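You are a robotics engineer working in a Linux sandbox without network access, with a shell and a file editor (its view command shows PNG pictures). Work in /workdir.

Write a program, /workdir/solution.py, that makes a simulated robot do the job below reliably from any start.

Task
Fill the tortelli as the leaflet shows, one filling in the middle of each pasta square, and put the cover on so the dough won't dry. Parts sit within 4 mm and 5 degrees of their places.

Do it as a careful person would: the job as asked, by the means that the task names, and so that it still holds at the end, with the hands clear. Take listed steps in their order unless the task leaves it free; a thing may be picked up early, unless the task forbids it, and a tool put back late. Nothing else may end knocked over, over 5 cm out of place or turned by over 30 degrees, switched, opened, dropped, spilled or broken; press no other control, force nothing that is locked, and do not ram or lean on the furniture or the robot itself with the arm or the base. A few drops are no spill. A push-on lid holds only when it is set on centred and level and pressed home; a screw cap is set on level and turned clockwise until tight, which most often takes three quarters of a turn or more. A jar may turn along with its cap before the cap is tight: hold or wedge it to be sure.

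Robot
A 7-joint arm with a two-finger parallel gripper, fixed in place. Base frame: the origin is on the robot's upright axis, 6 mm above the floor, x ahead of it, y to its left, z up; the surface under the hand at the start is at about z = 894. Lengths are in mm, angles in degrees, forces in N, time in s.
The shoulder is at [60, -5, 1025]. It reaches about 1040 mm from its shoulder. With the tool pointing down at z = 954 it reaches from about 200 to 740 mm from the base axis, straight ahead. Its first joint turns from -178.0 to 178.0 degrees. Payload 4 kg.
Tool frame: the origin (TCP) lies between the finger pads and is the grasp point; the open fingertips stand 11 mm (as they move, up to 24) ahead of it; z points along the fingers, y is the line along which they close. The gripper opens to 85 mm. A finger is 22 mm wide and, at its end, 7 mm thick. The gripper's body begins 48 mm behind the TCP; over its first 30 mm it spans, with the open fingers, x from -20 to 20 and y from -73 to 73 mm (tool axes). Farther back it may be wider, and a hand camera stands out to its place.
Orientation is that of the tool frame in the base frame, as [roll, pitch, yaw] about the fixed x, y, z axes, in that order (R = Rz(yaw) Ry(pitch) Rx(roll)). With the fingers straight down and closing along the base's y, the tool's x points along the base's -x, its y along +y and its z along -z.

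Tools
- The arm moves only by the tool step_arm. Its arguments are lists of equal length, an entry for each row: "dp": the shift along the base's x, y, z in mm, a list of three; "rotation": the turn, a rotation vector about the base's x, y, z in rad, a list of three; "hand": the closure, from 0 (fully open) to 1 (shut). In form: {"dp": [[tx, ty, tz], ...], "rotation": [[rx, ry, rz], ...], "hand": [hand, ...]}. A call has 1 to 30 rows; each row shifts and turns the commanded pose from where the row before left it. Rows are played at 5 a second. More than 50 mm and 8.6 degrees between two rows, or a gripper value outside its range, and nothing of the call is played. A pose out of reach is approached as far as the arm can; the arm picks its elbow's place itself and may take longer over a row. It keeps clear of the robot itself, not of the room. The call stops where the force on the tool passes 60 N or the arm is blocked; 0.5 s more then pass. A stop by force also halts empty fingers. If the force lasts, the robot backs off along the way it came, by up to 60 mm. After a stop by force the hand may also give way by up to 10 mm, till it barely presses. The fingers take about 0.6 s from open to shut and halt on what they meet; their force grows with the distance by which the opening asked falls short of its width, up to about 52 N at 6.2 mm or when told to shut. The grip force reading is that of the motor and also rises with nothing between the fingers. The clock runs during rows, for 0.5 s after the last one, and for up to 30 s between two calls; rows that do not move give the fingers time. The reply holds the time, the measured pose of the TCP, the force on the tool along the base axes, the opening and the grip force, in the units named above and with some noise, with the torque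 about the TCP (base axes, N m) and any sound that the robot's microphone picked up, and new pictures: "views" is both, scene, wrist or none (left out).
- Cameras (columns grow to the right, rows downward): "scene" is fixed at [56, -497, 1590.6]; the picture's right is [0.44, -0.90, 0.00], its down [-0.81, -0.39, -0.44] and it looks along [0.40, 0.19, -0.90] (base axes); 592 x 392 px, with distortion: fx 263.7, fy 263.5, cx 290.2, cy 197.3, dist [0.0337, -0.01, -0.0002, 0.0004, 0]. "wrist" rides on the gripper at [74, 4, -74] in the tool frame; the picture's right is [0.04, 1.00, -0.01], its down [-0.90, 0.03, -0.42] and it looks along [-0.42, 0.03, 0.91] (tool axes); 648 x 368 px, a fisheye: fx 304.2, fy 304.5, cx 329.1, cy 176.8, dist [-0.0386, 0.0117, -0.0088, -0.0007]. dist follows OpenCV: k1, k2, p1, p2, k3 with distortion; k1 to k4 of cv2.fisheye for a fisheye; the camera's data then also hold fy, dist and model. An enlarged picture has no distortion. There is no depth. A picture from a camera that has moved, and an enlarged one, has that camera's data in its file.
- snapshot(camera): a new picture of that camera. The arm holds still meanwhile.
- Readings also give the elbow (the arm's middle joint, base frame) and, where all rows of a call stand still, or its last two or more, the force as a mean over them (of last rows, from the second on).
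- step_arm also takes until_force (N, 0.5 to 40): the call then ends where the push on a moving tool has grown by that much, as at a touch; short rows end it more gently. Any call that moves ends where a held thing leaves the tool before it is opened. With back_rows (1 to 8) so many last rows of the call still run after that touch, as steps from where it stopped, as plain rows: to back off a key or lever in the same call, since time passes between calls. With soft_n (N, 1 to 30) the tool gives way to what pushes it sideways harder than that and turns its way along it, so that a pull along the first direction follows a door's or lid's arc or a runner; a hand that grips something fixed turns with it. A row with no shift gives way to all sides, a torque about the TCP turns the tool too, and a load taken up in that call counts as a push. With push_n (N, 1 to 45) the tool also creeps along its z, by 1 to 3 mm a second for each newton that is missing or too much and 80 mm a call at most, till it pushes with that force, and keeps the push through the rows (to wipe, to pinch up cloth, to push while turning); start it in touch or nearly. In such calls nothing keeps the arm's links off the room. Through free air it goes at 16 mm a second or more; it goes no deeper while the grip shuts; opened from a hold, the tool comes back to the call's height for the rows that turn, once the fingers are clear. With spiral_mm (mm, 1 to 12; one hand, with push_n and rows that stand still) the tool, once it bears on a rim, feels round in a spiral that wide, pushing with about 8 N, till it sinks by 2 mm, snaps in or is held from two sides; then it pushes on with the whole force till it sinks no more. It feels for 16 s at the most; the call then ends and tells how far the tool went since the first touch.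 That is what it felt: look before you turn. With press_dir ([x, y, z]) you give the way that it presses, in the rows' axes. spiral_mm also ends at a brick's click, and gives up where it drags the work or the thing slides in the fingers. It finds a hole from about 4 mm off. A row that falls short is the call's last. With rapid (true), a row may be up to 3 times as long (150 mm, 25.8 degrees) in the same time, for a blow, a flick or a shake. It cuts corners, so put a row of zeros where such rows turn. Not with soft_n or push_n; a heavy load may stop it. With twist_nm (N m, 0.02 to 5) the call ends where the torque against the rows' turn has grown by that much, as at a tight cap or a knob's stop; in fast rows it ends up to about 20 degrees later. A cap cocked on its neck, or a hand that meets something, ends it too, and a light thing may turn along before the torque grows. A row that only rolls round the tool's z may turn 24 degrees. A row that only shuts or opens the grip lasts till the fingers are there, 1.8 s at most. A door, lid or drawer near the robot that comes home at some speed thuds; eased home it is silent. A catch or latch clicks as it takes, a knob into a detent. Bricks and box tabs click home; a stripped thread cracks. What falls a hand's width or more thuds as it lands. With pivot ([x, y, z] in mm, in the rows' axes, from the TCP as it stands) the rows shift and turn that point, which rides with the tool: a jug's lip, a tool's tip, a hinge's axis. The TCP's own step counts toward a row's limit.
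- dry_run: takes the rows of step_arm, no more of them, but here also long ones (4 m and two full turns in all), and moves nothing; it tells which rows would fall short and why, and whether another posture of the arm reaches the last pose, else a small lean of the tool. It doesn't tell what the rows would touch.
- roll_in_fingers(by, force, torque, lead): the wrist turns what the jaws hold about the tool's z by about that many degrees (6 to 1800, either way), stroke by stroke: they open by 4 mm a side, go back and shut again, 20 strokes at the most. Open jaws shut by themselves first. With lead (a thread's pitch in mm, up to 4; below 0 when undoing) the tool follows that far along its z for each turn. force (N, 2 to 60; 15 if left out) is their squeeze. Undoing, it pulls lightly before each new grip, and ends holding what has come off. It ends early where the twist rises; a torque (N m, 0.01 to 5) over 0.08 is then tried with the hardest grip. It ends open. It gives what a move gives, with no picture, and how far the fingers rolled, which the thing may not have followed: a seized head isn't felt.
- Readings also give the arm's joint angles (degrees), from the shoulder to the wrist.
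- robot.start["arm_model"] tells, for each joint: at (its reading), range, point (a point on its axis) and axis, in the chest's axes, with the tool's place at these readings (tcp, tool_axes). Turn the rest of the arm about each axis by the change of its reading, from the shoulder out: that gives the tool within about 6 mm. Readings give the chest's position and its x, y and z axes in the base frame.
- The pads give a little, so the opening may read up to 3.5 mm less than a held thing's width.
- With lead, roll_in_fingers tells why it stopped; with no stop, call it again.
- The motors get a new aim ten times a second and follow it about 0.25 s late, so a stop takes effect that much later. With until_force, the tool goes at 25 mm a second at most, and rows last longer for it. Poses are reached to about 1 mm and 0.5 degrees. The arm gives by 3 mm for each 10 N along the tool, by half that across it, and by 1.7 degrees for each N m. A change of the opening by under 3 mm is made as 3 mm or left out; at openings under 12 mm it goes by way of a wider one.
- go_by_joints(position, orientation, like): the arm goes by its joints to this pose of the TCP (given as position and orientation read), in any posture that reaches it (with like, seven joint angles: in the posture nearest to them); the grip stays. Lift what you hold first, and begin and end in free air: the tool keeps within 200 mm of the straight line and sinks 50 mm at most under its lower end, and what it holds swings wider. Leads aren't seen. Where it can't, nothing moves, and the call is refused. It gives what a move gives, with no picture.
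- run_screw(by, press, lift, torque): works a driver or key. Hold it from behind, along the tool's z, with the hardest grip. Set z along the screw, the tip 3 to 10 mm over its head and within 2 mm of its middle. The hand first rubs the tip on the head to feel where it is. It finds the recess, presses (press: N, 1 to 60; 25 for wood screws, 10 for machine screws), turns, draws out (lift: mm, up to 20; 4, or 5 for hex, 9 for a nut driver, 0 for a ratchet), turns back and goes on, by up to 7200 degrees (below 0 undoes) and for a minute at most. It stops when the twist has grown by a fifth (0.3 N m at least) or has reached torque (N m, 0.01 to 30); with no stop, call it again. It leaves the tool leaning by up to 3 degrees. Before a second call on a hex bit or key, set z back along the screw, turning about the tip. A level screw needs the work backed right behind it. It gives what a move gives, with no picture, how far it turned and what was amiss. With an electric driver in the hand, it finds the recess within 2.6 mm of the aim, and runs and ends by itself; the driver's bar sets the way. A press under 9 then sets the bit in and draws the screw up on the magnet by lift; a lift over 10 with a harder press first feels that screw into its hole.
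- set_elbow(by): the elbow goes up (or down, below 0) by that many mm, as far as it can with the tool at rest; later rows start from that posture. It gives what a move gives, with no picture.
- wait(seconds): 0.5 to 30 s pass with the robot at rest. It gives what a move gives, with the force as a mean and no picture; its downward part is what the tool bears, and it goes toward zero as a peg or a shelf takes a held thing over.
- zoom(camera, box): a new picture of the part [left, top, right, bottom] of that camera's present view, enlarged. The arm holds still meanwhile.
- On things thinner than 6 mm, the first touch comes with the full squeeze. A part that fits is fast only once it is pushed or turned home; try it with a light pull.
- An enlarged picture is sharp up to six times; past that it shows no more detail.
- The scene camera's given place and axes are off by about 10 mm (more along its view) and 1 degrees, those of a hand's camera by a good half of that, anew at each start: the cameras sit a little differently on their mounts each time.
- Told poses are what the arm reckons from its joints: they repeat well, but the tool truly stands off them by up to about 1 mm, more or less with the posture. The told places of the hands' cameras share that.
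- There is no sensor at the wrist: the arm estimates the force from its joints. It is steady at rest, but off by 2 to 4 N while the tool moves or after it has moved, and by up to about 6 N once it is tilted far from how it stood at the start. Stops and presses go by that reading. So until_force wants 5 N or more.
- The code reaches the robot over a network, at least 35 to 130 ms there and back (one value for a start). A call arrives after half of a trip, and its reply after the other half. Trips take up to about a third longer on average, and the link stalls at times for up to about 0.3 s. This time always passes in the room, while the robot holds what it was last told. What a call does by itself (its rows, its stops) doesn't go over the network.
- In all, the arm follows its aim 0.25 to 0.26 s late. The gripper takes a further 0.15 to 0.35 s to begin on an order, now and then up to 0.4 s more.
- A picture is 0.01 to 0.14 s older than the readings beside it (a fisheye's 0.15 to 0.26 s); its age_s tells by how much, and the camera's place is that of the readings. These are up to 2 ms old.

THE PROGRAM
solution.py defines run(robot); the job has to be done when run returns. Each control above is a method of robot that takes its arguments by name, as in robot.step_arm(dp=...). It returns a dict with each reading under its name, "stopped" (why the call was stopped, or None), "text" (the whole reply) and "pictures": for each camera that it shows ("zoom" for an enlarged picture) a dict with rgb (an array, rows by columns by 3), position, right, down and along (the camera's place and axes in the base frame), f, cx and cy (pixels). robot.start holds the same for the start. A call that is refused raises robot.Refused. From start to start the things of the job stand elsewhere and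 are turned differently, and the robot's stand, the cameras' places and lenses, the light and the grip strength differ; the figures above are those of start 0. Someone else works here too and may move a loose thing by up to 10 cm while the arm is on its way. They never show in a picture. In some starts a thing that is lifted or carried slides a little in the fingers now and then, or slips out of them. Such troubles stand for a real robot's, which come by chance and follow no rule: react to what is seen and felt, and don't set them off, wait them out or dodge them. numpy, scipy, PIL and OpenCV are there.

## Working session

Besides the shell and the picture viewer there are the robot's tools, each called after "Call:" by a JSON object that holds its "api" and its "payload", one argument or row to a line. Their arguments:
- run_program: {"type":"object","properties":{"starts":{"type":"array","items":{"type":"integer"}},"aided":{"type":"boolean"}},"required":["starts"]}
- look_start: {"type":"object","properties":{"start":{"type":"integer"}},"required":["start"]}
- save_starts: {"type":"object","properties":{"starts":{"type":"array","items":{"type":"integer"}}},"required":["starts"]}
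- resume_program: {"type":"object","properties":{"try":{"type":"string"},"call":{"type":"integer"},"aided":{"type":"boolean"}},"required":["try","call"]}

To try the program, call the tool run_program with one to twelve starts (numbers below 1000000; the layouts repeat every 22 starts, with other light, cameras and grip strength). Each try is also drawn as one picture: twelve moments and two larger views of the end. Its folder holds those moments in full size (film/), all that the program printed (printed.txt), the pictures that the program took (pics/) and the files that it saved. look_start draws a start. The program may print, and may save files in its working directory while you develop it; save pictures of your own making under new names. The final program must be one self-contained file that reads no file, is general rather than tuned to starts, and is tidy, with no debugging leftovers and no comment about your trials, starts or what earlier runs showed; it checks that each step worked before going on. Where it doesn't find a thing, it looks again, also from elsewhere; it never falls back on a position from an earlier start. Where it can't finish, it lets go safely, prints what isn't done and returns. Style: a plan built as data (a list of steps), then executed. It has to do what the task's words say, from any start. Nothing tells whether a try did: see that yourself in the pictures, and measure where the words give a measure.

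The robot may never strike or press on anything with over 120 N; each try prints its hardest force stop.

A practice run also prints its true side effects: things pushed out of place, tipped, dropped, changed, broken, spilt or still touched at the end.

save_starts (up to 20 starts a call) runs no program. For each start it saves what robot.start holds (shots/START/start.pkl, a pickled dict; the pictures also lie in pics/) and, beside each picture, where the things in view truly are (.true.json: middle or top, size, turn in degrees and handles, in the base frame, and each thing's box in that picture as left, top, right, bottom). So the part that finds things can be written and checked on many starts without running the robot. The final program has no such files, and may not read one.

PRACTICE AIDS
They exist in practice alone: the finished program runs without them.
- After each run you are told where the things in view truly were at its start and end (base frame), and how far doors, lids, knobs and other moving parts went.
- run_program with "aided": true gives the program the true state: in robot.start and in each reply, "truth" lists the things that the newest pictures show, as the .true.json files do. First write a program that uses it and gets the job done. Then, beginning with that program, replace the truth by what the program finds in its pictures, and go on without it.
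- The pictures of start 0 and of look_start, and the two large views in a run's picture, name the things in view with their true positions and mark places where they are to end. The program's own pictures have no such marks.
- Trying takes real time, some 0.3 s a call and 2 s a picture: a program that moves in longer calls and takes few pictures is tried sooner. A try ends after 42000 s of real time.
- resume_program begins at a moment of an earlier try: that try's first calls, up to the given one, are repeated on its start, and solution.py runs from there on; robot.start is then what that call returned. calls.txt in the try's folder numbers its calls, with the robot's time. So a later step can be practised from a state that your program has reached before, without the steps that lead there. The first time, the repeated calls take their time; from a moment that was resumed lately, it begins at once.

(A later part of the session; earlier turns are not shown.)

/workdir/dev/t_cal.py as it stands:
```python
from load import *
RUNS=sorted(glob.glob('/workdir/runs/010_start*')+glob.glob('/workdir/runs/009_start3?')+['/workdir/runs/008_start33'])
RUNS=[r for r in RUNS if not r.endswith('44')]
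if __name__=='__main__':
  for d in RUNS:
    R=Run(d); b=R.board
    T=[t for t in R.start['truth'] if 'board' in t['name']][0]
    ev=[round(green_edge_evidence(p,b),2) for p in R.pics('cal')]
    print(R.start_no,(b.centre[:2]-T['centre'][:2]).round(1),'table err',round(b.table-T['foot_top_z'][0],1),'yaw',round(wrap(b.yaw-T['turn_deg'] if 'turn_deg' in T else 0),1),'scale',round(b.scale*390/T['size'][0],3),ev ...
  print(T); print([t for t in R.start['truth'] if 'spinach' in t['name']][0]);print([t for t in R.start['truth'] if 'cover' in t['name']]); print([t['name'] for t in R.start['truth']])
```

```bash
cd /workdir && cat src/h_bench.py src/i_filler.py
```

```text
# ------------------------------------------------ finding the way on the bench

ROUGH_TABLE = 894.0

# Where the board is seen from to calibrate: distance, heading off the radial, lean.
CALIBRATION_VIEWS = [(320, 0, 25), (300, 0, 50), (230, 75, 25), (170, 0, 15), (230, -75, 25),
                     (230, 0, 0)]


class Bench:
    """What is known of the bench, and the moves and looks that keep it up to date."""

    def __init__(self, robot):
        self.robot = robot
        self.arm = Arm(robot)
        self.eye = Eye(robot, self.arm)
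        self.board = self.leaflet = self.tray = None
        self.fillings = []

    @property
    def table(self):
        return self.board.table if self.board else ROUGH_TABLE

    def room_around(self, pose):
        """The least distance from the hand to the leaflet and the wall."""
        if self.leaflet is None:
            return np.inf
        centres = pose.to_base(HAND_BALLS[:, :3])
        nearest = np.minimum(self.leaflet.distance(centres), self.leaflet.wall_distance(centres))
        return float((nearest - HAND_BALLS[:, 3]).min())

    def allows(self, pose, margin=15.0):
        joints = self.arm.posture(pose)
        return joints is not None and joints[5] < 110 and self.room_around(pose) > margin

    def is_easy(self, pose, margin=15.0):
        """Allowed, and well away from the postures in which the arm's joints whirl."""
        if not self.allows(pose, margin):
            return False
        joints = self.arm.posture(pose)
        return joints[1] > 4 and joints[5] > 14 and abs(joints[4]) < 50 and abs(joints[6]) < 125

    def travel(self, goal, speed=200.0):
        """Move to a pose, bending the way towards the robot where the leaflet is in it."""
        self.arm.raise_elbow()
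        arm, start = self.arm, self.arm.pose
        margin = min(20, self.room_around(start) - 2, self.room_around(goal) - 2)

        def is_free(route):
            return all(self.allows(arm.between(a, b, share), margin)
                       for a, b in zip([start] + route, route)
                       for share in np.linspace(0.1, 0.95, 10))

        middle = arm.between(start, goal, 0.5)
        inward = -unit(arm.azimuth(middle.at))
        routes = [[goal]] + [[middle.shifted(inward * by), goal] for by in (50, 100, 160, -50)]
        routes += [[start.shifted(inward * by), goal.shifted(inward * by), goal]
                   for by in (80, 160)]
        route = next(filter(is_free, routes), None)
        return route is not None and all(arm.move(pose, speed) for pose in route)

    def view(self, target, distance, off_radial=0, lean=25):
        """Bring the camera to the easy viewpoint that is nearest to the one asked."""
        def cost(choice):
            turn, other_lean, above_axis, farther = choice
            return (0.6 * abs(turn) + abs(other_lean - lean) + 0.7 * abs(above_axis - 8)
                    + 0.5 * farther)

        choices = itertools.product(range(-60, 61, 10), range(0, 76, 5), (0, 8, 16), (0, 50, 100))
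        heading, failures = self.arm.azimuth(target) + off_radial, 0
        for turn, other_lean, above_axis, farther in sorted(choices, key=cost):
            pose = self.eye.aimed(target, distance + farther, heading + turn, other_lean,
                                  above_axis)
            if pose.at[2] > max(target[2] + 45, self.table + 75) and self.is_easy(pose, 30):
                if self.travel(pose):
                    return
                failures += 1
                if failures == 4:
                    break
        raise GiveUp("there is no viewpoint that the arm can reach")

    def overlook(self, azimuth, lean=55):
        """Hold the camera high, where it sees much of the bench. True if it got there."""
        wrist = self.arm.shoulder + 345 * unit(azimuth) + 430 * UP
        arrived = self.arm.swing(Pose.putting([0, 0, -self.arm.hand], wrist, azimuth, lean))
        self.arm.rest()
        return arrived

    def back_off(self):
        """Draw the hand up and back, and give the arm its usual posture again."""
        pose = self.arm.pose
        lacking = self.table + 190 - pose.at[2]
        if lacking > 0:
            self.arm.move(pose.shifted(lacking * (UP - at_height(pose.axes[:, 2], 0))))
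        self.overlook(self.arm.azimuth(pose.at), 35)

    def let_go(self):
        """Set down whatever is held, and take the open hand away."""
        arm = self.arm
        if arm.holds():
            arm.feel(replace(arm.pose, at=at_height(arm.pose.at, self.table + 20)), 20, 6)
            arm.set_opening(arm.gap + 10)
            arm.rise(50)
        arm.opening = FULL_GAP
        self.back_off()

    def overviews(self, azimuths, lean):
        """Pictures from high up, in one direction after another."""
        return (self.eye.look() for azimuth in azimuths if self.overlook(azimuth, lean))

    def scene(self):
        return Picture(self.robot.snapshot(camera="scene")["pictures"]["scene"])

    def spot_board(self):
        """Get the board's rough place from the fixed camera, or else by looking around."""
        z = self.table + PASTA_TOP
        for picture in itertools.chain([self.scene()], self.overviews((0, -40, 40, -80, 80), 25)):
            board = spot_board(picture, z)
            if board:
                return board
        raise GiveUp("the board is nowhere to be seen")

    def leaflet_sightings(self):
        """Look for the leaflet from one place after another, pausing wherever it shows."""
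        ahead = self.arm.azimuth(self.board.centre)
        for lean in (55, 68):
            for picture in self.overviews(ahead + np.array([0, 20, -20, 45, -45]), lean):
                leaflet = find_leaflet(picture, self.table)
                if leaflet:
                    self.leaflet = leaflet
                    yield leaflet

    def locate_leaflet(self):
        next(self.leaflet_sightings(), None)

    def read_leaflet(self):
        for leaflet in self.leaflet_sightings():
            middle = leaflet.to_base([0, 0.5])
            self.overlook(self.arm.azimuth(middle))
            picture = self.eye.zoom(middle, 1.25 * leaflet.width)
            steps = read_leaflet(picture, find_leaflet(picture, self.table) or leaflet)
            if steps:
                return steps
        raise GiveUp("the leaflet can't be read")

    def calibrate(self):
        """Measure the board, the bench's height and the camera's mount together."""
        for _ in range(3):
            sightings, board = [], self.board
            for distance, off_radial, lean in CALIBRATION_VIEWS:
                self.view(board.centre, distance, off_radial, lean)
                picture = self.eye.look()
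                seen = (sightings and fit_board(picture, board, (22, 8, 3), fit_scale=True)
                        or find_board(picture, board.centre[2]))
                if not seen:
                    continue
                if not sightings:
                    board = seen
                sightings.append((picture, *trace_grid(picture, seen, 4)[:2]))
                if len(sightings) > 1:
                    shift, turn, board, scatter = calibrate(sightings, board)
            if len(sightings) >= 5 and scatter < 0.3:
                self.eye.shift, self.eye.turn = shift, turn
                self.board = board
                print('CAL', shift.round(1), Rotation.from_matrix(turn).as_rotvec(degrees=True).round(2), board, scatter, [len(s[1]) for s in sightings])
                return
            self.board = self.spot_board()
        raise GiveUp("the board can't be measured")

    def past_leaflet(self, picture):
        picture.hide(self.leaflet.sheet)
        return picture

    def floor_at(self, point):
        if self.board.rim.beyond(point) < 0:
            return self.board.centre[2]
        if self.tray and self.tray.beyond(point) < 0:
            return self.table + TRAY_FLOOR
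        return self.table

    def sweep(self, lean):
        """Pictures of the whole bench from high up, beginning where the hand is."""
        ahead, here = self.arm.azimuth(self.board.centre), self.arm.azimuth(self.arm.pose.at)
        azimuths = sorted(ahead + np.arange(-75, 76, 25),
                          key=lambda azimuth: abs(azimuth - ahead) + abs(azimuth - here) / 10)
        return map(self.past_leaflet,
                   self.overviews([azimuth for azimuth in azimuths if abs(azimuth) < 100], lean))

    def track_board(self, picture):
        """Update the board from a picture. False if it isn't about where it was."""
        board = fit_board(picture, self.board)
        self.board = board or self.board
        return board is not None

    def relocate_board(self):
        self.view(self.board.centre, 330)
        for picture in itertools.chain([self.eye.zoom(self.board.centre, 620)], self.sweep(25)):
            board = find_board(picture, self.board.centre[2], self.board.scale)
            if board:
                self.board = board
                return self.note_fillings(picture)
        raise GiveUp("the board is nowhere to be seen")

    def note_fillings(self, picture, likely=()):
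        """Update the list of fillings from a picture, and return those that it shows."""
        found = find_fillings(picture, self.board.scale, self.floor_at,
                              [*likely, *(filling.foot for filling in self.fillings)])

        def is_outdated(foot):
            ring = foot + 25 * spokes(np.arange(0, 360, 30)) @ np.eye(2, 3)
            steep = flat_distance(foot, picture.origin) < 0.7 * (picture.origin[2] - foot[2])
            return (steep and picture.sample(ring[None])[1].all()
                    or any(flat_distance(foot, other.foot) < 22 for other in found))

        self.fillings = found + [old for old in self.fillings if not is_outdated(old.foot)]
        return found

    def survey(self, place):
        """Look down on a place and note the board, the tray and the fillings there."""
        self.view(place, 300)
        picture = self.past_leaflet(self.eye.zoom(place, 480))
        if self.board.rim.beyond(place) < 0:
            if not self.track_board(picture):
                return self.relocate_board()
        else:
            self.tray = find_tray(picture, place, self.table) or self.tray
        return self.note_fillings(picture)


# ------------------------------------------------------- filling the squares

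FILLING_WIDTH = 31.1
FILLING_HOVER, TIP_CLEARANCE, FINGER_ROOM = 45.0, 2.5, 1.5
PLACED_WITHIN, STILL_WITHIN = 1.8, 3.0


@dataclass
class Grasp:
    """How to take a filling; slide is the way it has to be drawn off a rim first."""
    filling: Filling
    heading: float
    lean: float
    slide: float
    cost: float


class Filler:
    """Brings fillings to the middles of the pasta squares."""

    def __init__(self, bench):
        self.bench, self.arm, self.eye = bench, bench.arm, bench.eye
        self.width = FILLING_WIDTH * bench.board.scale
        self.wide, self.tight = self.width + 6.5, self.width - 5
        self.failed = []

    def grasp_pose(self, foot, heading, lean):
        """The pose in which the pads' lowest corners reach down beside a filling."""
        corner = foot + TIP_CLEARANCE * UP - np.interp(lean, (5, 15), (11, 6.5)) * unit(heading)
        return Pose.putting([-FINGER_HALF_WIDTH, 0, fingertip_reach(self.tight)], corner,
                            heading, lean)

    def strain(self, pose):
        """How awkward it is to come down to a pose; infinite if that can't be done."""
        poses = pose, pose.shifted(FILLING_HOVER * UP)
        if not all(map(self.bench.allows, poses)):
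            return np.inf
        return (0.1 * abs(wrap(pose.heading - self.arm.azimuth(pose.at)))
                + 15 * sum(not self.bench.is_easy(pose) for pose in poses))

    def easiest_heading(self, foot, lean):
        """The strain and the heading with which a filling is best set down at foot."""
        return min((self.strain(self.grasp_pose(foot, heading, lean)), heading)
                   for heading in self.arm.azimuth(foot) + np.arange(-90, 91, 10))

    def finger_room(self, pose, others):
        """The least distance from the closing fingers to the rims and to other fillings."""
        across = np.linspace(self.width / 2, self.wide / 2 + 7.5, 5)
        points = pose.to_base(list(itertools.product(
            np.linspace(-1, 1, 7) * FINGER_HALF_WIDTH, [*across, *-across],
            fingertip_reach(self.wide) - np.array([0, 8]))))
        room = [np.hypot(*(points - foot)[:, :2].T) - self.width / 2
                + 0.6 * np.maximum(points[:, 2] - foot[2] - 11, 0) for foot in others]
        room += [np.maximum(rim.distance(points), points[:, 2] - rim.centre[2])
                 for rim in (self.bench.board.rim, self.bench.tray) if rim]
        return float(np.min(room))

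    def over_rim(self, foot):
        """The place above a foot at which a grasp stays clear of the nearest rim's top."""
        rim = min(filter(None, (self.bench.board.rim, self.bench.tray)),
                  key=lambda rim: rim.distance(foot))
        return at_height(foot, rim.centre[2] + 2.0 - TIP_CLEARANCE)

    def best_grasp(self, filling, lean_costs):
        """The roomiest and easiest way to take a filling, or None if it is out of reach."""
        foot, tray = filling.foot, self.bench.tray
        others = [other.foot for other in self.bench.fillings
                  if other is not filling and flat_distance(other.foot, foot) < 80]
        failed = [grasp for grasp in self.failed if flat_distance(grasp.filling.foot, foot) < 4]

        def room_after(slide, heading, lean):
            end = foot + slide * unit(heading + 90)
            room = self.finger_room(self.grasp_pose(end, heading, lean), others)
            if slide:
                above = self.grasp_pose(self.over_rim(foot) + 2 * UP, heading, lean)
                room = min(room, self.finger_room(above, others),
                           *(flat_distance(end, other) - self.width for other in others))
            return room

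        options = []
        for heading, lean in itertools.product(self.arm.azimuth(foot) + np.arange(-95, 96, 5),
                                               lean_costs):
            pose = self.grasp_pose(foot, heading, lean)
            overhang = max(0, tray.beyond(pose.to_base(self.eye.mount.origin))) if tray else 0
            repeats = sum(abs(wrap(grasp.heading - heading, 180)) < 20 for grasp in failed)
            cost = self.strain(pose) + lean_costs[lean] + 0.08 * overhang + 30 * repeats
            options += [Grasp(filling, heading, lean, slide, cost + 45 * bool(slide) + abs(slide))
                        for slide in (0, 10, -10, 16, -16)]
        best = None
        for grasp in sorted(options, key=lambda grasp: grasp.cost):
            if grasp.cost >= (best.cost if best else np.inf):
                break
            room = room_after(grasp.slide, grasp.heading, grasp.lean)
            grasp.cost += 7 * max(0, 3.5 - room) + 40 * max(0, FINGER_ROOM - room)
            if best is None or grasp.cost < best.cost:
                best = grasp
        return best

    def nearest(self, fillings, place, within):
        near = [filling for filling in fillings if flat_distance(filling.foot, place) < within]
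        return min(near, key=lambda filling: flat_distance(filling.foot, place), default=None)

    def candidates(self, kind, edge, number):
        """The known fillings that may go to a square: the one on it, else strays, else any."""
        bench = self.bench
        free = [filling for filling in bench.fillings if filling.kind == kind]
        placed = {n: self.nearest(free, bench.board.square(edge, n), 25) for n in range(1, 6)}
        if placed[number]:
            return [placed[number]]
        free = [filling for filling in free if filling not in placed.values()]
        in_the_way = self.nearest(free, bench.board.square(edge, number), 48)
        strays = [filling for filling in free if bench.tray and bench.tray.beyond(filling.foot) > 0]
        return [in_the_way] if in_the_way else strays or free

    def search(self, *square):
        """Look over the bench until a filling for a square shows, then take a closer look."""
        bench = self.bench
        for picture in itertools.chain(bench.sweep(25), bench.sweep(42), bench.sweep(10)):
            found = bench.note_fillings(picture)
            wanted = self.candidates(*square)
            if wanted:
                group = [filling.foot for filling in {*found, *wanted}
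                         if flat_distance(filling.foot, wanted[0].foot) < 300
                         and (bench.board.rim.beyond(filling.foot) > 0 or filling is wanted[0])]
                bench.survey((np.min(group, 0) + np.max(group, 0)) / 2)
                if self.candidates(*square):
                    return
        raise GiveUp("no filling of that kind is to be seen")

    def choose(self, kind, edge, number):
        """The grasp of the filling that is best taken next; far ones go first."""
        if not self.candidates(kind, edge, number):
            self.search(kind, edge, number)
        target = self.bench.board.square(edge, number)
        lean_costs = {lean: self.easiest_heading(target, lean)[0] + 0.4 * lean
                      for lean in range(0, 51, 5)}
        grasps = [self.best_grasp(filling, lean_costs)
                  for filling in self.candidates(kind, edge, number)]
        if not any(grasps):
            raise GiveUp("the filling or its square is out of reach")
        return min(filter(None, grasps), key=lambda grasp: grasp.cost
                   - 0.1 * flat_distance(grasp.filling.foot, self.arm.shoulder))

    def look_at(self, kind, place, within):
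        """The filling that a new picture shows near a place, or None."""
        picture = self.eye.look()
        if self.bench.board.rim.beyond(place) < 0 and not self.bench.track_board(picture):
            return None
        found = self.bench.note_fillings(picture, [place])
        return self.nearest([filling for filling in found if filling.kind == kind], place, within)

    def approach(self, grasp):
        """Hover over a filling and measure it anew. False if it is no longer there."""
        kind, foot = grasp.filling.kind, grasp.filling.foot
        self.arm.opening = self.wide
        hover = self.grasp_pose(foot + FILLING_HOVER * UP, grasp.heading, grasp.lean)
        if not self.bench.travel(hover):
            self.failed.append(grasp)
            self.bench.back_off()
            return False
        grasp.filling = self.look_at(kind, foot, 4.5)
        if grasp.filling is None:
            tray = self.bench.tray
            self.bench.survey(tray.centre if tray and tray.beyond(foot) < 0 else foot)
        return grasp.filling is not None

    def straddle(self, pose):
        """Lower the open fingers round a filling. False if they land on something."""
        self.arm.move(pose.shifted(18 * UP), 120)
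        self.arm.feel(pose, 25, 7)
        return self.arm.pose.at[2] - pose.at[2] < 3.5

    def draw_off_rim(self, grasp):
        """Slide a filling, held by its top, to where the fingers fit beside it."""
        pose = self.grasp_pose(self.over_rim(grasp.filling.foot), grasp.heading, grasp.lean)
        if self.straddle(pose):
            self.arm.set_opening(self.width - 9)
            self.arm.feel(self.arm.pose.shifted(grasp.slide * unit(grasp.heading + 90)), 20, 8)
            self.arm.set_opening(self.wide)
        self.failed.append(grasp)
        self.arm.rise(FILLING_HOVER - 8)
        self.look_at(grasp.filling.kind, grasp.filling.foot, 25)

    def pick(self, grasp):
        """Grip and lift a filling. Returns where its foot is in the tool frame, or None."""
        foot = grasp.filling.foot
        if self.straddle(self.grasp_pose(foot, grasp.heading, grasp.lean)):
            self.arm.set_opening(self.tight)
        in_hand = self.arm.pose.to_tool(foot) * [1, 0, 1]
        if self.arm.opening == self.tight and self.arm.holds():
            self.bench.fillings.remove(grasp.filling)
        else:
            in_hand = None
            self.failed.append(grasp)
            self.arm.set_opening(self.wide)
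        self.arm.rise(FILLING_HOVER)
        return in_hand

    def carry(self, in_hand, lean, edge, number):
        """Bring the held filling over a square. Returns the pose that sets it down, or None."""
        bench = self.bench
        for _ in range(4):
            heading = self.easiest_heading(bench.board.square(edge, number), lean)[1]
            hover = Pose.putting(in_hand, bench.board.square(edge, number) + FILLING_HOVER * UP,
                                 heading, lean)
            arrived = self.arm.holds() and bench.travel(hover)
            if not self.arm.holds():
                return None
            if arrived:
                picture = self.eye.look()
                body = itertools.product((-16, 16), (-16, 16), (0, 12))
                picture.hide(self.arm.pose.to_base(in_hand) + list(body) @ level_axes(heading).T)
                if bench.track_board(picture):
                    return Pose.putting(in_hand, bench.board.square(edge, number), heading, lean)
                bench.relocate_board()
        raise GiveUp("the square can't be reached")

    def set_down(self, pose):
        """Lower the held filling onto the pasta, without pressing it in, and let go."""
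        self.arm.move(pose.shifted(9 * UP), 120)
        if self.arm.holds():
            self.arm.feel(pose, 12, 6)
        self.arm.set_opening(self.wide)
        self.arm.rise(pose.at[2] + FILLING_HOVER - self.arm.pose.at[2])

    def is_centred(self, filling, edge, number):
        return bool(filling) and flat_distance(
            filling.foot, self.bench.board.square(edge, number)) < PLACED_WITHIN

    def fill(self, kind, edge, number):
        """One go at a square. True if its filling is then seen in its middle."""
        grasp = self.choose(kind, edge, number)
        print('GRASP', kind, edge, number, grasp.filling.foot.round(1), round(grasp.heading - self.arm.azimuth(grasp.filling.foot)), grasp.lean, grasp.slide, round(grasp.cost))  # DEBUG
        if not self.approach(grasp):
            return False
        if self.is_centred(grasp.filling, edge, number):
            return True
        if grasp.slide:
            self.draw_off_rim(grasp)
            return False
        in_hand = self.pick(grasp)
        if in_hand is None:
            return False
        pose = self.carry(in_hand, grasp.lean, edge, number)
        if pose is None:
            self.arm.opening = self.wide
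            self.bench.survey(at_height(self.arm.pose.at, self.bench.table))
            return False
        self.set_down(pose)
        filling = self.look_at(kind, self.bench.board.square(edge, number), 30)
        print('PLACED', filling and (filling.foot - self.bench.board.square(edge, number)).round(1))  # DEBUG
        if filling is None:
            self.bench.survey(self.bench.board.centre)
        return self.is_centred(filling, edge, number)

    def misfilled(self, squares):
        """Look over the whole board. Returns the squares that aren't filled as they should be."""
        found = self.bench.survey(self.bench.board.centre)
        return [(kind, edge, number) for kind, edge, number in squares if not self.nearest(
            [filling for filling in found if filling.kind == kind],
            self.bench.board.square(edge, number), STILL_WITHIN)]
```

```bash
cd /workdir && cat src/j_coverer.py src/k_plan.py dev/hook.py dev/load.py dev/show.py dev/devsolution.py
```

```text
# ------------------------------------------------------ putting the cover on

PAD_MIDDLE, KNOB_GRIP_DEPTH = np.array([0.0, 0.0, 10.0]), 7.0
KNOB_HOVER, COVER_LIFT, RIM_LIFT = 55.0, 50.0, 16.0
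SEATED_WITHIN = 2.2


class Coverer:
    """Carries the cover by its knob and seats it between the board's rims."""

    def __init__(self, bench):
        self.bench, self.arm, self.eye = bench, bench.arm, bench.eye
        self.scale = bench.board.scale
        self.cover = self.parking = None
        self.failed = []

    @property
    def seat(self):
        """The cover as it is to end."""
        board = self.bench.board
        return Cover(board.to_base([0, 0, LINER_TOP + KNOB_TOP - PASTA_TOP]), board.yaw, self.scale)

    def misfit(self, cover):
        """How far the cover's walls are from their seat, at the most."""
        return float(self.seat.rim.beyond(cover.rim.outline()).max())

    def is_seated(self, cover):
        return self.misfit(cover) < SEATED_WITHIN and cover.knob[2] < self.seat.knob[2] + 4.5

    def sight(self, picture, near=None):
        """The cover in a picture, told by those of its edges that show beside the board."""
        rim = self.bench.board.rim
        outline = replace(rim, half=rim.half + 1).outline(8)
        picture.hide(np.vstack([outline, outline - RIM_TOP * UP]))
        z = self.bench.table + KNOB_TOP * self.scale if near is None else near[2]
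        return find_cover(self.bench.past_leaflet(picture), z, self.scale, near)

    def look_at(self, knob):
        """Measure the cover near a place, and the board too if it is underneath."""
        picture = self.eye.zoom(knob, 400)
        over_board = self.bench.board.rim.beyond(knob) < -40
        board_seen = over_board and self.bench.track_board(picture)
        cover = self.sight(picture, knob)
        print('COVER', cover and (cover.knob.round(1), round(cover.yaw, 1), (cover.knob - knob).round(1), round(self.misfit(cover), 1)), board_seen, DEBUG.pop('framing', None))  # DEBUG
        return cover, board_seen

    def locate(self):
        """Search the bench for the cover and confirm it from nearer by."""
        self.arm.set_opening(FULL_GAP)
        self.bench.back_off()
        self.bench.locate_leaflet()
        for picture in itertools.chain(self.bench.sweep(50), self.bench.sweep(30)):
            cover = self.sight(picture)
            if cover:
                self.bench.view(cover.knob, 240, lean=30)
                cover = self.look_at(cover.knob)[0]
            if cover:
                return cover
        raise GiveUp("the cover is nowhere to be seen")

    def grasp_pose(self, cover, heading, lean):
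        return Pose.putting(PAD_MIDDLE, cover.knob - KNOB_GRIP_DEPTH * UP, heading, lean)

    def route(self, start, end, cover):
        """Poses that take a cover, held at start, to end clear of the leaflet; or None."""
        bench, leaflet = self.bench, self.bench.leaflet
        outline = start.to_tool(cover.rim.outline(8) - COVER_TOP * self.scale * UP)

        def room(pose):
            points = pose.to_base(outline)
            to_robot = np.hypot(*(points - self.arm.shoulder)[:, :2].T) - 110
            return min(leaflet.distance(points).min(), leaflet.wall_distance(points).min(),
                       to_robot.min())

        def is_free(route):
            poses = (self.arm.between(a, b, share) for a, b in zip([start] + route, route)
                     for share in np.linspace(0.05, 0.95, 16))
            return all(room(pose) > margin and bench.allows(pose, 10) for pose in poses)

        margin = min(30, room(start) - 2, room(end) - 2)
        out = unit(leaflet.yaw - 90)
        for first, last in sorted(itertools.product((0, 40, 80, 130, 190, 260), repeat=2), key=sum):
            route = [pose.shifted(by * out) for pose, by in ((start, first), (end, last)) if by]
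            if is_free(route + [end]):
                return route + [end]
        return None

    def choose(self, cover, goal):
        """The heading and lean to take the cover with, and the turn that brings it to goal."""
        bench, turn = self.bench, wrap(goal.yaw - cover.yaw, 180)
        radial = self.arm.azimuth(cover.knob)
        options = []
        for heading, lean, turn in itertools.product(
                radial + np.arange(-90, 91, 5), range(20, 73, 4), (turn, wrap(turn + 180))):
            ends = self.grasp_pose(cover, heading, lean), self.grasp_pose(goal, heading + turn, lean)
            poses = [pose.shifted(by * UP) for by in (COVER_LIFT, 0, KNOB_HOVER) for pose in ends]
            off_radial = np.array([heading - radial, heading + turn - self.arm.azimuth(goal.knob)])
            if abs(off_radial[1]) < 110 and all(map(bench.allows, poses)):
                cost = (abs(lean - 28) + (off_radial ** 2).sum() / 200
                        + 10 * sum(not bench.is_easy(pose) for pose in poses)
                        + 40 * sum(abs(heading - other[0]) < 12 and abs(lean - other[1]) < 6
                                   for other in self.failed))
                options.append((cost, heading, lean, turn, poses[:2]))
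        lifted = replace(cover, knob=cover.knob + COVER_LIFT * UP)
        for _, heading, lean, turn, ends in sorted(options, key=lambda option: option[0])[:60]:
            if self.route(*ends, lifted):
                return heading, lean, turn
        raise GiveUp("the arm can't carry the cover from where it lies")

    def pick(self, goal):
        """Grip the cover's knob. Returns the turn that is to bring it to goal, or None."""
        expected = self.cover
        heading, lean, turn = self.choose(expected, goal)
        print('KNOB', round(heading - self.arm.azimuth(expected.knob)), lean, round(turn))  # DEBUG
        self.arm.opening = FULL_GAP
        if not self.bench.travel(self.grasp_pose(expected, heading, lean).shifted(KNOB_HOVER * UP)):
            self.failed.append((heading, lean))
            self.bench.back_off()
            return None
        self.cover = cover = self.look_at(expected.knob)[0]
        if (cover is None or flat_distance(cover.knob, expected.knob) > 8
                or abs(wrap(cover.yaw - expected.yaw, 180)) > 4):
            return None
        pose = self.grasp_pose(cover, heading, lean)
        self.arm.move(pose.shifted(28 * UP), 120)
        self.arm.opening = 55
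        self.arm.feel(pose, 25, 8)
        if self.arm.is_at(pose):
            self.arm.set_opening(0)
        if self.arm.opening == 0 and self.arm.holds():
            return turn
        self.failed.append((heading, lean))
        self.release()
        return None

    def carry(self, goal, turn):
        """Lift the gripped cover and bring it over goal. False if it was lost on the way."""
        arm = self.arm
        knob = arm.pose.to_tool(self.cover.knob) * [1, 0, 1]
        skew = self.cover.yaw - arm.pose.heading
        heading = arm.pose.heading + turn + wrap(goal.yaw - self.cover.yaw - turn, 180)
        end = Pose.putting(knob, goal.knob + COVER_LIFT * UP, heading, arm.pose.lean)
        arm.move(arm.pose.shifted(COVER_LIFT * UP), 80)
        for _ in range(3):
            self.cover = Cover(arm.pose.to_base(knob), arm.pose.heading + skew, self.scale)
            if not arm.holds() or arm.is_at(end):
                return arm.holds()
            for pose in self.route(arm.pose, end, self.cover) or []:
                if not arm.move(pose, 130):
                    break
        raise GiveUp("the cover can't be carried to its place")

    def lower_into_seat(self):
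        """Line the held cover up with the board by sight and lower it until it bears."""
        arm = self.arm
        for lift in (RIM_LIFT, RIM_LIFT, RIM_LIFT):
            cover, board_seen = self.look_at(self.cover.knob)
            if not (board_seen and arm.holds()):
                return False
            cover = cover or self.cover
            knob = arm.pose.to_tool(cover.knob)
            pose = Pose.putting(knob, self.seat.knob, arm.pose.heading
                                + wrap(self.seat.yaw - cover.yaw, 180), arm.pose.lean)
            if self.misfit(cover) < 1.5 and arm.pose.at[2] - pose.at[2] < lift + 8:
                break
            arm.move(replace(pose, at=at_height(pose.at, arm.pose.at[2])), 60)
            arm.feel(pose.shifted(lift * UP), 25, 8)
            self.cover = replace(self.seat, knob=arm.pose.to_base(knob))
        arm.feel(pose.shifted(-4 * UP), 10, 6)
        print('DOWN', (arm.pose.at - pose.at).round(1))  # DEBUG
        return True

    def release(self):
        self.arm.set_opening(55)
        self.arm.opening = FULL_GAP
        self.arm.rise(KNOB_HOVER)

    def clear_board(self):
        """One go at getting the cover off the board. True once it is seen lying beside it."""
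        if self.parking is None:
            return True
        self.cover = self.cover or self.locate()
        if self.bench.board.rim.beyond(self.cover.rim.outline(20)).min() > 0:
            return True
        turn = self.pick(self.parking)
        if turn is not None:
            self.park(turn)
        return False

    def park(self, turn):
        if self.carry(self.parking, turn):
            self.arm.feel(self.arm.pose.shifted(-(COVER_LIFT + 5) * UP), 15, 6)
        self.release()
        self.cover = self.look_at(self.parking.knob)[0]

    def put_on(self):
        """One go at covering the board. True if the cover is then seen in its seat."""
        self.cover = self.cover or self.locate()
        self.parking = self.parking or self.cover
        turn = self.pick(self.seat)
        if turn is None:
            return False
        if not (self.carry(self.seat, turn) and self.lower_into_seat()):
            if self.arm.holds():
                self.park(-turn)
            else:
                self.cover = None
            raise Setback
        self.release()
        self.cover, board_seen = self.look_at(self.seat.knob)
        return bool(self.cover) and board_seen and self.is_seated(self.cover)


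# ------------------------------------------------------------------ the plan

@dataclass
class Step:
    """attempt(*arguments) has one go at the goal and tells whether it was seen to be met."""
    goal: str
    attempt: Callable
    arguments: tuple = ()
    tries_left: int = 14
    done: bool = False
    trouble: str = "it didn't work out"


def make_plan(bench, recipe):
    filler, coverer = Filler(bench), Coverer(bench)
    fills = []
    for kind, edge in recipe:
        far_first = sorted(range(1, 6), key=lambda number: -flat_distance(
            bench.board.square(edge, number), bench.arm.shoulder))
        fills += [Step(f"a {kind} filling on square {number} along the {edge} edge",
                       filler.fill, (kind, edge, number)) for number in far_first]

    def check_fillings():
        wrong = filler.misfilled([step.arguments for step in fills if step.done])
        for step in fills:
            step.done = step.done and step.arguments not in wrong
        return not wrong

    return [Step("the board uncovered for filling", coverer.clear_board), *fills,
            Step("a last check of the fillings", check_fillings),
            Step("the cover on the board", coverer.put_on)]


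def execute(plan, bench):
    """Work on the first open step until none is left; a setback opens the checks again."""
    while step := next((step for step in plan if step.tries_left and not step.done), None):
        step.tries_left -= 1
        try:
            step.done = step.attempt(*step.arguments)
        except Setback:
            for check in plan:
                check.done = check.done and bool(check.arguments)
        except (GiveUp, bench.robot.Refused) as trouble:
            print('TROUBLE', trouble)  # DEBUG
            step.tries_left, step.trouble = step.tries_left // 8, str(trouble)
            bench.let_go()


def run(robot):
    bench = Bench(robot)
    try:
        bench.board = bench.spot_board()
        bench.locate_leaflet()
        bench.calibrate()
        plan = make_plan(bench, bench.read_leaflet())
    except (GiveUp, robot.Refused) as trouble:
        print(f"Not done: the fillings and the cover ({trouble}).")
        return
    execute(plan, bench)
    bench.let_go()
    for step in plan:
        if not step.done:
            print(f"Not done: {step.goal} ({step.trouble}).")
    if all(step.done for step in plan):
        print("Done: the tortelli are filled and covered.")
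"""Development recorder: wraps the robot, logs calls and keeps replies."""
import pickle,numpy as np,io,contextlib,traceback,sys
class Spy:
    def __init__(s,robot):
        s._r=robot; s.start=robot.start; s.Refused=robot.Refused; s.calls=[]; s.tag=''; s.log=open('log.txt','w')
    def __getattr__(s,name):
        def call(**kw):
            st=[f.name for f in traceback.extract_stack() if f.filename.endswith('sol.py') and not f.name.startswith('<')]
            try: r=getattr(s._r,name)(**kw)
            except s.Refused as e: print('REFUSED',name,str(e)[:200],file=s.log); raise
            s.calls.append(dict(name=name,kw=kw,reply=r,stack=st,tag=s.tag))
            o=f"{len(s.calls)} {'/'.join(st[-4:])}"
            if 'position' in r: o+=f" t{r['time_s']} p{r['position']} q{np.round(r['joint angles']).astype(int).tolist()} F{r['contact_force']} g{r['finger_gap']} {(r['stopped'] or '')[:70]}"+''.join(f' {k}:{v}' for k,v in r.items() if 'sound' in k or 'heard' in k)
            elif name=='dry_run': o+=' '+r['text'][:300]
            print(o.replace(', ',','),file=s.log,flush=True)
            return r
        return call
def record(robot,fn):
    spy=Spy(robot); out=sys.stdout
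    import sol
    orig=sol.make_plan
    def mp(b,steps):
        spy.notes=dict(shift=b.eye.shift,turn=b.eye.turn,board=dict(vars(b.board)),leaflet=dict(vars(b.leaflet)),steps=steps); return orig(b,steps)
    sol.make_plan=mp
    try:
        with contextlib.redirect_stdout(spy.log): fn(spy)
    except Exception as e:
        traceback.print_exc(file=spy.log); print('EXC',repr(e)[:150])
    finally:
        sol.make_plan=orig; spy.log.close(); pickle.dump(dict(start=robot.start,calls=spy.calls,notes=spy.__dict__.get('notes')),open('data.pkl','wb'))
import sys; sys.path[:0]=['/workdir/dev','/workdir']
import sol,pickle,json,glob,types,time
from sol import *
from mont import mont
LAY=json.load(open('/workdir/dev/layouts.json'))
def truth(s,n): return [t for t in LAY[str(s%22)] if n in t['name']]
class Run:
        s.path=path; s.start_no=int(path.rstrip('/').split('start')[-1]); d=pickle.load(open(path+'/data.pkl','rb')); s.calls=d['calls']; s.notes=d['notes']; s.start=d['start']
        if s.notes: s.board=Board(**s.notes['board']); s.leaflet=Leaflet(**s.notes['leaflet'])
    def pics(s,tag=None,name=None,raw=False,fn=None,only=None):
        rob=types.SimpleNamespace(start=s.start); arm=Arm(rob); eye=Eye(rob,arm); out=[]
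        if s.notes and not raw: eye.shift,eye.turn=s.notes['shift'],s.notes['turn']
        for n,c in enumerate(s.calls,1):
            r=c['reply']
            if 'position' in r and c['name']!='dry_run': arm.note(r)
            if r.get('pictures') and c['kw'].get('camera')=='wrist' and tag in(None,c['tag']) and name in(None,c['name']) and (fn is None or fn in c['stack']) and (only is None or n in only):
                p=eye.develop(list(r['pictures'].values())[0]); p.n=n; p.truth=r.get('truth'); p.pose=arm.pose; p.tool=arm.axes; p.gap=arm.gap; p.stack=c['stack']; out.append(p)
        return out
def bgr(im): return np.ascontiguousarray(np.clip(im,0,255).astype(np.uint8)[...,::-1])
from load import *
ims=[];L=[]
for a in sys.argv[3:]:
    d,ns=a.split(':'); R=Run(glob.glob('/workdir/runs/'+d.replace('_','_start'))[0])
    for p in R.pics(only=[int(n) for n in ns.split(',')]):
        im=bgr(p.rgb); c,_=cv2.findContours(p.usable,cv2.RETR_LIST,cv2.CHAIN_APPROX_SIMPLE); cv2.drawContours(im,c,-1,(255,0,255),1)
        ims.append(im); L.append(f'{d}:{p.n}')
mont(ims,int(sys.argv[1]),'/workdir/view/a.png',float(sys.argv[2]),L)
import sys; sys.path.insert(0,'/workdir/dev')
import sol,hook
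def run(robot): hook.record(robot,sol.run)
```

```bash
cd /workdir; cat dev/t_cov.py dev/t_hand.py dev/t_plan.py; ls runs; python3 -c "
import json
L=json.load(open('dev/layouts.json'))
for t in L['0']: print(t)
"
```

```text
from t_cal import *
for d in RUNS:
    R=Run(d); b=R.board; s=b.scale; c=truth(R.start_no,'cover')[0]; o=f'{R.start_no}'
    z=b.table+KNOB_TOP*s
    for p in R.pics('over')+R.pics('cover')[1:]:
        o+=' |'
        for k in dark_spots(p,z,KNOB_RADIUS*s):
            f=fit_knob(p,k,KNOB_RADIUS*s)
            if not f: o+=' x' if flat_distance(k,c['centre'])>30 else ' MISS'; continue
            t=time.time();y,sc=cover_yaw(p,f[0],s);t=time.time()-t
            if flat_distance(k,c['centre'])>30: o+=f' F{sc:.1f}'; continue
            e=f[0]-c['centre']
            o+=f" {e[0]:.1f},{e[1]:.1f} r{f[1]/s:.2f} y{wrap(y-c['yaw'],180):.1f} s{sc:.1f}/{DEBUG['second']:.1f}"
    print(o,round(z-c['foot_top_z'][1],1))
print(t)
from load import *
for s in (34,51):
    R=Run(f'/workdir/runs/012_start{s}'); b=R.board
    for p in R.pics(fn='lower_into_seat')[:7]:
        k=fit_knob(p,p.pose.to_base(PAD_MIDDLE)+7*UP,b.scale)
        p.hide(k+np.array(list(itertools.product((-16,16),(-16,16),(0,-32)))))
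        f=fit_board(p,b); T=[t for t in p.truth if 'cover' in t['name']][0]
        o=replace(b.rim,half=b.rim.half+1).outline(8); p.hide(np.vstack([o,o-14*UP])); p.hide(R.leaflet.sheet)
        y,sc=cover_yaw(p,k,b.scale)
        print(s,p.n,f and (f.centre-b.centre).round(1),DEBUG.pop('fit',0),(k-T['centre']-34.3*b.scale*UP).round(1),round(wrap(y-T['yaw'],180),1),round(sc,1),T['tilt'])
    o=[]
    for p in R.pics(fn='carry')+R.pics(fn='look_at',name='snapshot'):
        if b.rim.beyond(p.pose.at)<0:
            f=fit_board(p,b); d=DEBUG.pop('fit',None); o.append(f"{p.n}{'' if f else 'X'}:{d[1]}/{d[2]}" if d else f'{p.n}none')
    print(*o[:34])
from t_cal import *
import collections
names=collections.defaultdict(list)
for k,l in LAY.items():
    for t in l: names[t['name']].append(t['size'][2])
print({k:(len(v),max(v)) for k,v in names.items()})
for d in RUNS:
    R=Run(d); rob=types.SimpleNamespace(start=R.start); b=Bench(rob); b.board=R.board; b.leaflet=R.leaflet
    F=truth(R.start_no,'frozen'); p=R.pics('tray','zoom')[0]
    b.tray=find_tray(p,np.mean([f['centre'] for f in F],0),b.table); b.note_fillings(p)
    fl=Filler(b); o=f'{R.start_no}:'; t0=time.time()
    for st in make_plan(b,R.notes['steps'])[1:11]:
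        try: g=fl.choose(*st.arguments)
        except GiveUp as e: o+=' FAIL'; continue
        sq=b.board.square(*st.arguments[1:]); s,h=fl.easiest_heading(sq,g.lean)
        o+=f" {g.heading-b.arm.azimuth(g.filling.foot):.0f}/{g.lean}{'S' if g.slide else ''}>{h-b.arm.azimuth(sq):.0f}({g.cost:.0f})"
        g.filling.foot=sq
    t1=time.time()
    c=truth(R.start_no,'cover')[0]; cv=Coverer(b); C=Cover(at_height(c['centre'],c['foot_top_z'][1]),c['yaw'],b.board.scale)
    try:
        h,l,t=cv.choose(C,cv.seat); A=cv.grasp_pose(C,h,l).shifted(50*UP); B=cv.grasp_pose(cv.seat,h+t,l).shifted(50*UP)
        r=cv.route(A,B,replace(C,knob=C.knob+50*UP))
        o+=f"\n    cover {h-b.arm.azimuth(C.knob):.0f}/{l} turn {t:.0f} n{len(r)} {flat_distance(A.at,r[0].at):.0f} q {b.arm.posture(A).round()[[1,3,4,5,6]]} {b.arm.posture(B).round()[[1,3,4,5,6]]}"
    except GiveUp as e: o+=' COVERFAIL'
    print(o,round(t1-t0,1),round(time.time()-t1,1))
003_start1
004_start8
004_start9
005_start0
005_start2
006_start0
007_start22
007_start23
007_start24
007_start25
007_start26
007_start27
007_start28
007_start29
007_start30
007_start31
007_start32
008_start26
008_start33
009_start26
009_start34
009_start36
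010_start26
010_start35
010_start37
010_start38
010_start39
010_start40
010_start41
010_start42
010_start43
010_start44
010_start46
010_start51
011_start0
012_start34
012_start51
{'name': 'lined tortelli board', 'centre': [478.0, -361.0, 901.0], 'size': [390.0, 183.0, 15.0], 'yaw': -125.0, 'tilt': 0, 'foot_top_z': [894.0, 909.0], 'box': [255, 109, 372, 230]}
{'name': 'frozen chickpea filling', 'centre': [750.0, -200.0, 910.0], 'size': [31.0, 31.0, 23.0], 'yaw': 166.0, 'tilt': 0, 'foot_top_z': [898.0, 922.0], 'box': [294, 83, 303, 92]}
{'name': 'frozen chickpea filling', 'centre': [757.0, -91.0, 910.0], 'size': [31.0, 31.0, 23.0], 'yaw': -119.0, 'tilt': 0, 'foot_top_z': [898.0, 922.0], 'box': [268, 73, 276, 82]}
{'name': 'frozen chickpea filling', 'centre': [631.0, -90.0, 910.0], 'size': [31.0, 31.0, 23.0], 'yaw': -33.0, 'tilt': 0, 'foot_top_z': [898.0, 922.0], 'box': [251, 97, 260, 105]}
{'name': 'frozen chickpea filling', 'centre': [583.0, -43.0, 910.0], 'size': [31.0, 31.0, 23.0], 'yaw': -136.0, 'tilt': 0, 'foot_top_z': [898.0, 922.0], 'box': [232, 102, 242, 111]}
{'name': 'frozen chickpea filling', 'centre': [791.0, -126.0, 910.0], 'size': [31.0, 31.0, 23.0], 'yaw': -14.0, 'tilt': 0, 'foot_top_z': [898.0, 922.0], 'box': [280, 71, 289, 79]}
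{'name': 'frozen spinach filling', 'centre': [645.0, -27.0, 910.0], 'size': [31.0, 31.0, 23.0], 'yaw': 171.0, 'tilt': 0, 'foot_top_z': [898.0, 922.0], 'box': [238, 88, 246, 97]}
{'name': 'frozen spinach filling', 'centre': [668.0, -116.0, 910.0], 'size': [31.0, 31.0, 23.0], 'yaw': 93.0, 'tilt': 0, 'foot_top_z': [898.0, 922.0], 'box': [263, 92, 272, 101]}
{'name': 'frozen spinach filling', 'centre': [698.0, -61.0, 910.0], 'size': [31.0, 31.0, 23.0], 'yaw': -46.0, 'tilt': 0, 'foot_top_z': [898.0, 922.0], 'box': [253, 81, 262, 90]}
{'name': 'frozen spinach filling', 'centre': [610.0, 10.0, 910.0], 'size': [31.0, 31.0, 23.0], 'yaw': 173.0, 'tilt': 0, 'foot_top_z': [898.0, 922.0], 'box': [223, 92, 233, 100]}
{'name': 'frozen spinach filling', 'centre': [694.0, -166.0, 910.0], 'size': [31.0, 31.0, 23.0], 'yaw': -48.0, 'tilt': 0, 'foot_top_z': [898.0, 922.0], 'box': [279, 91, 288, 100]}
{'name': 'clear pasta cover', 'centre': [257.0, -647.0, 928.0], 'size': [371.0, 163.0, 69.0], 'yaw': -31.0, 'tilt': 0, 'foot_top_z': [894.0, 963.0], 'box': [299, 205, 462, 350]}
{'name': 'filling tray', 'centre': [681.0, -97.0, 900.0], 'size': [150.0, 278.0, 12.0], 'yaw': -123.0, 'tilt': 0, 'foot_top_z': [894.0, 906.0], 'box': [220, 66, 307, 123]}
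```

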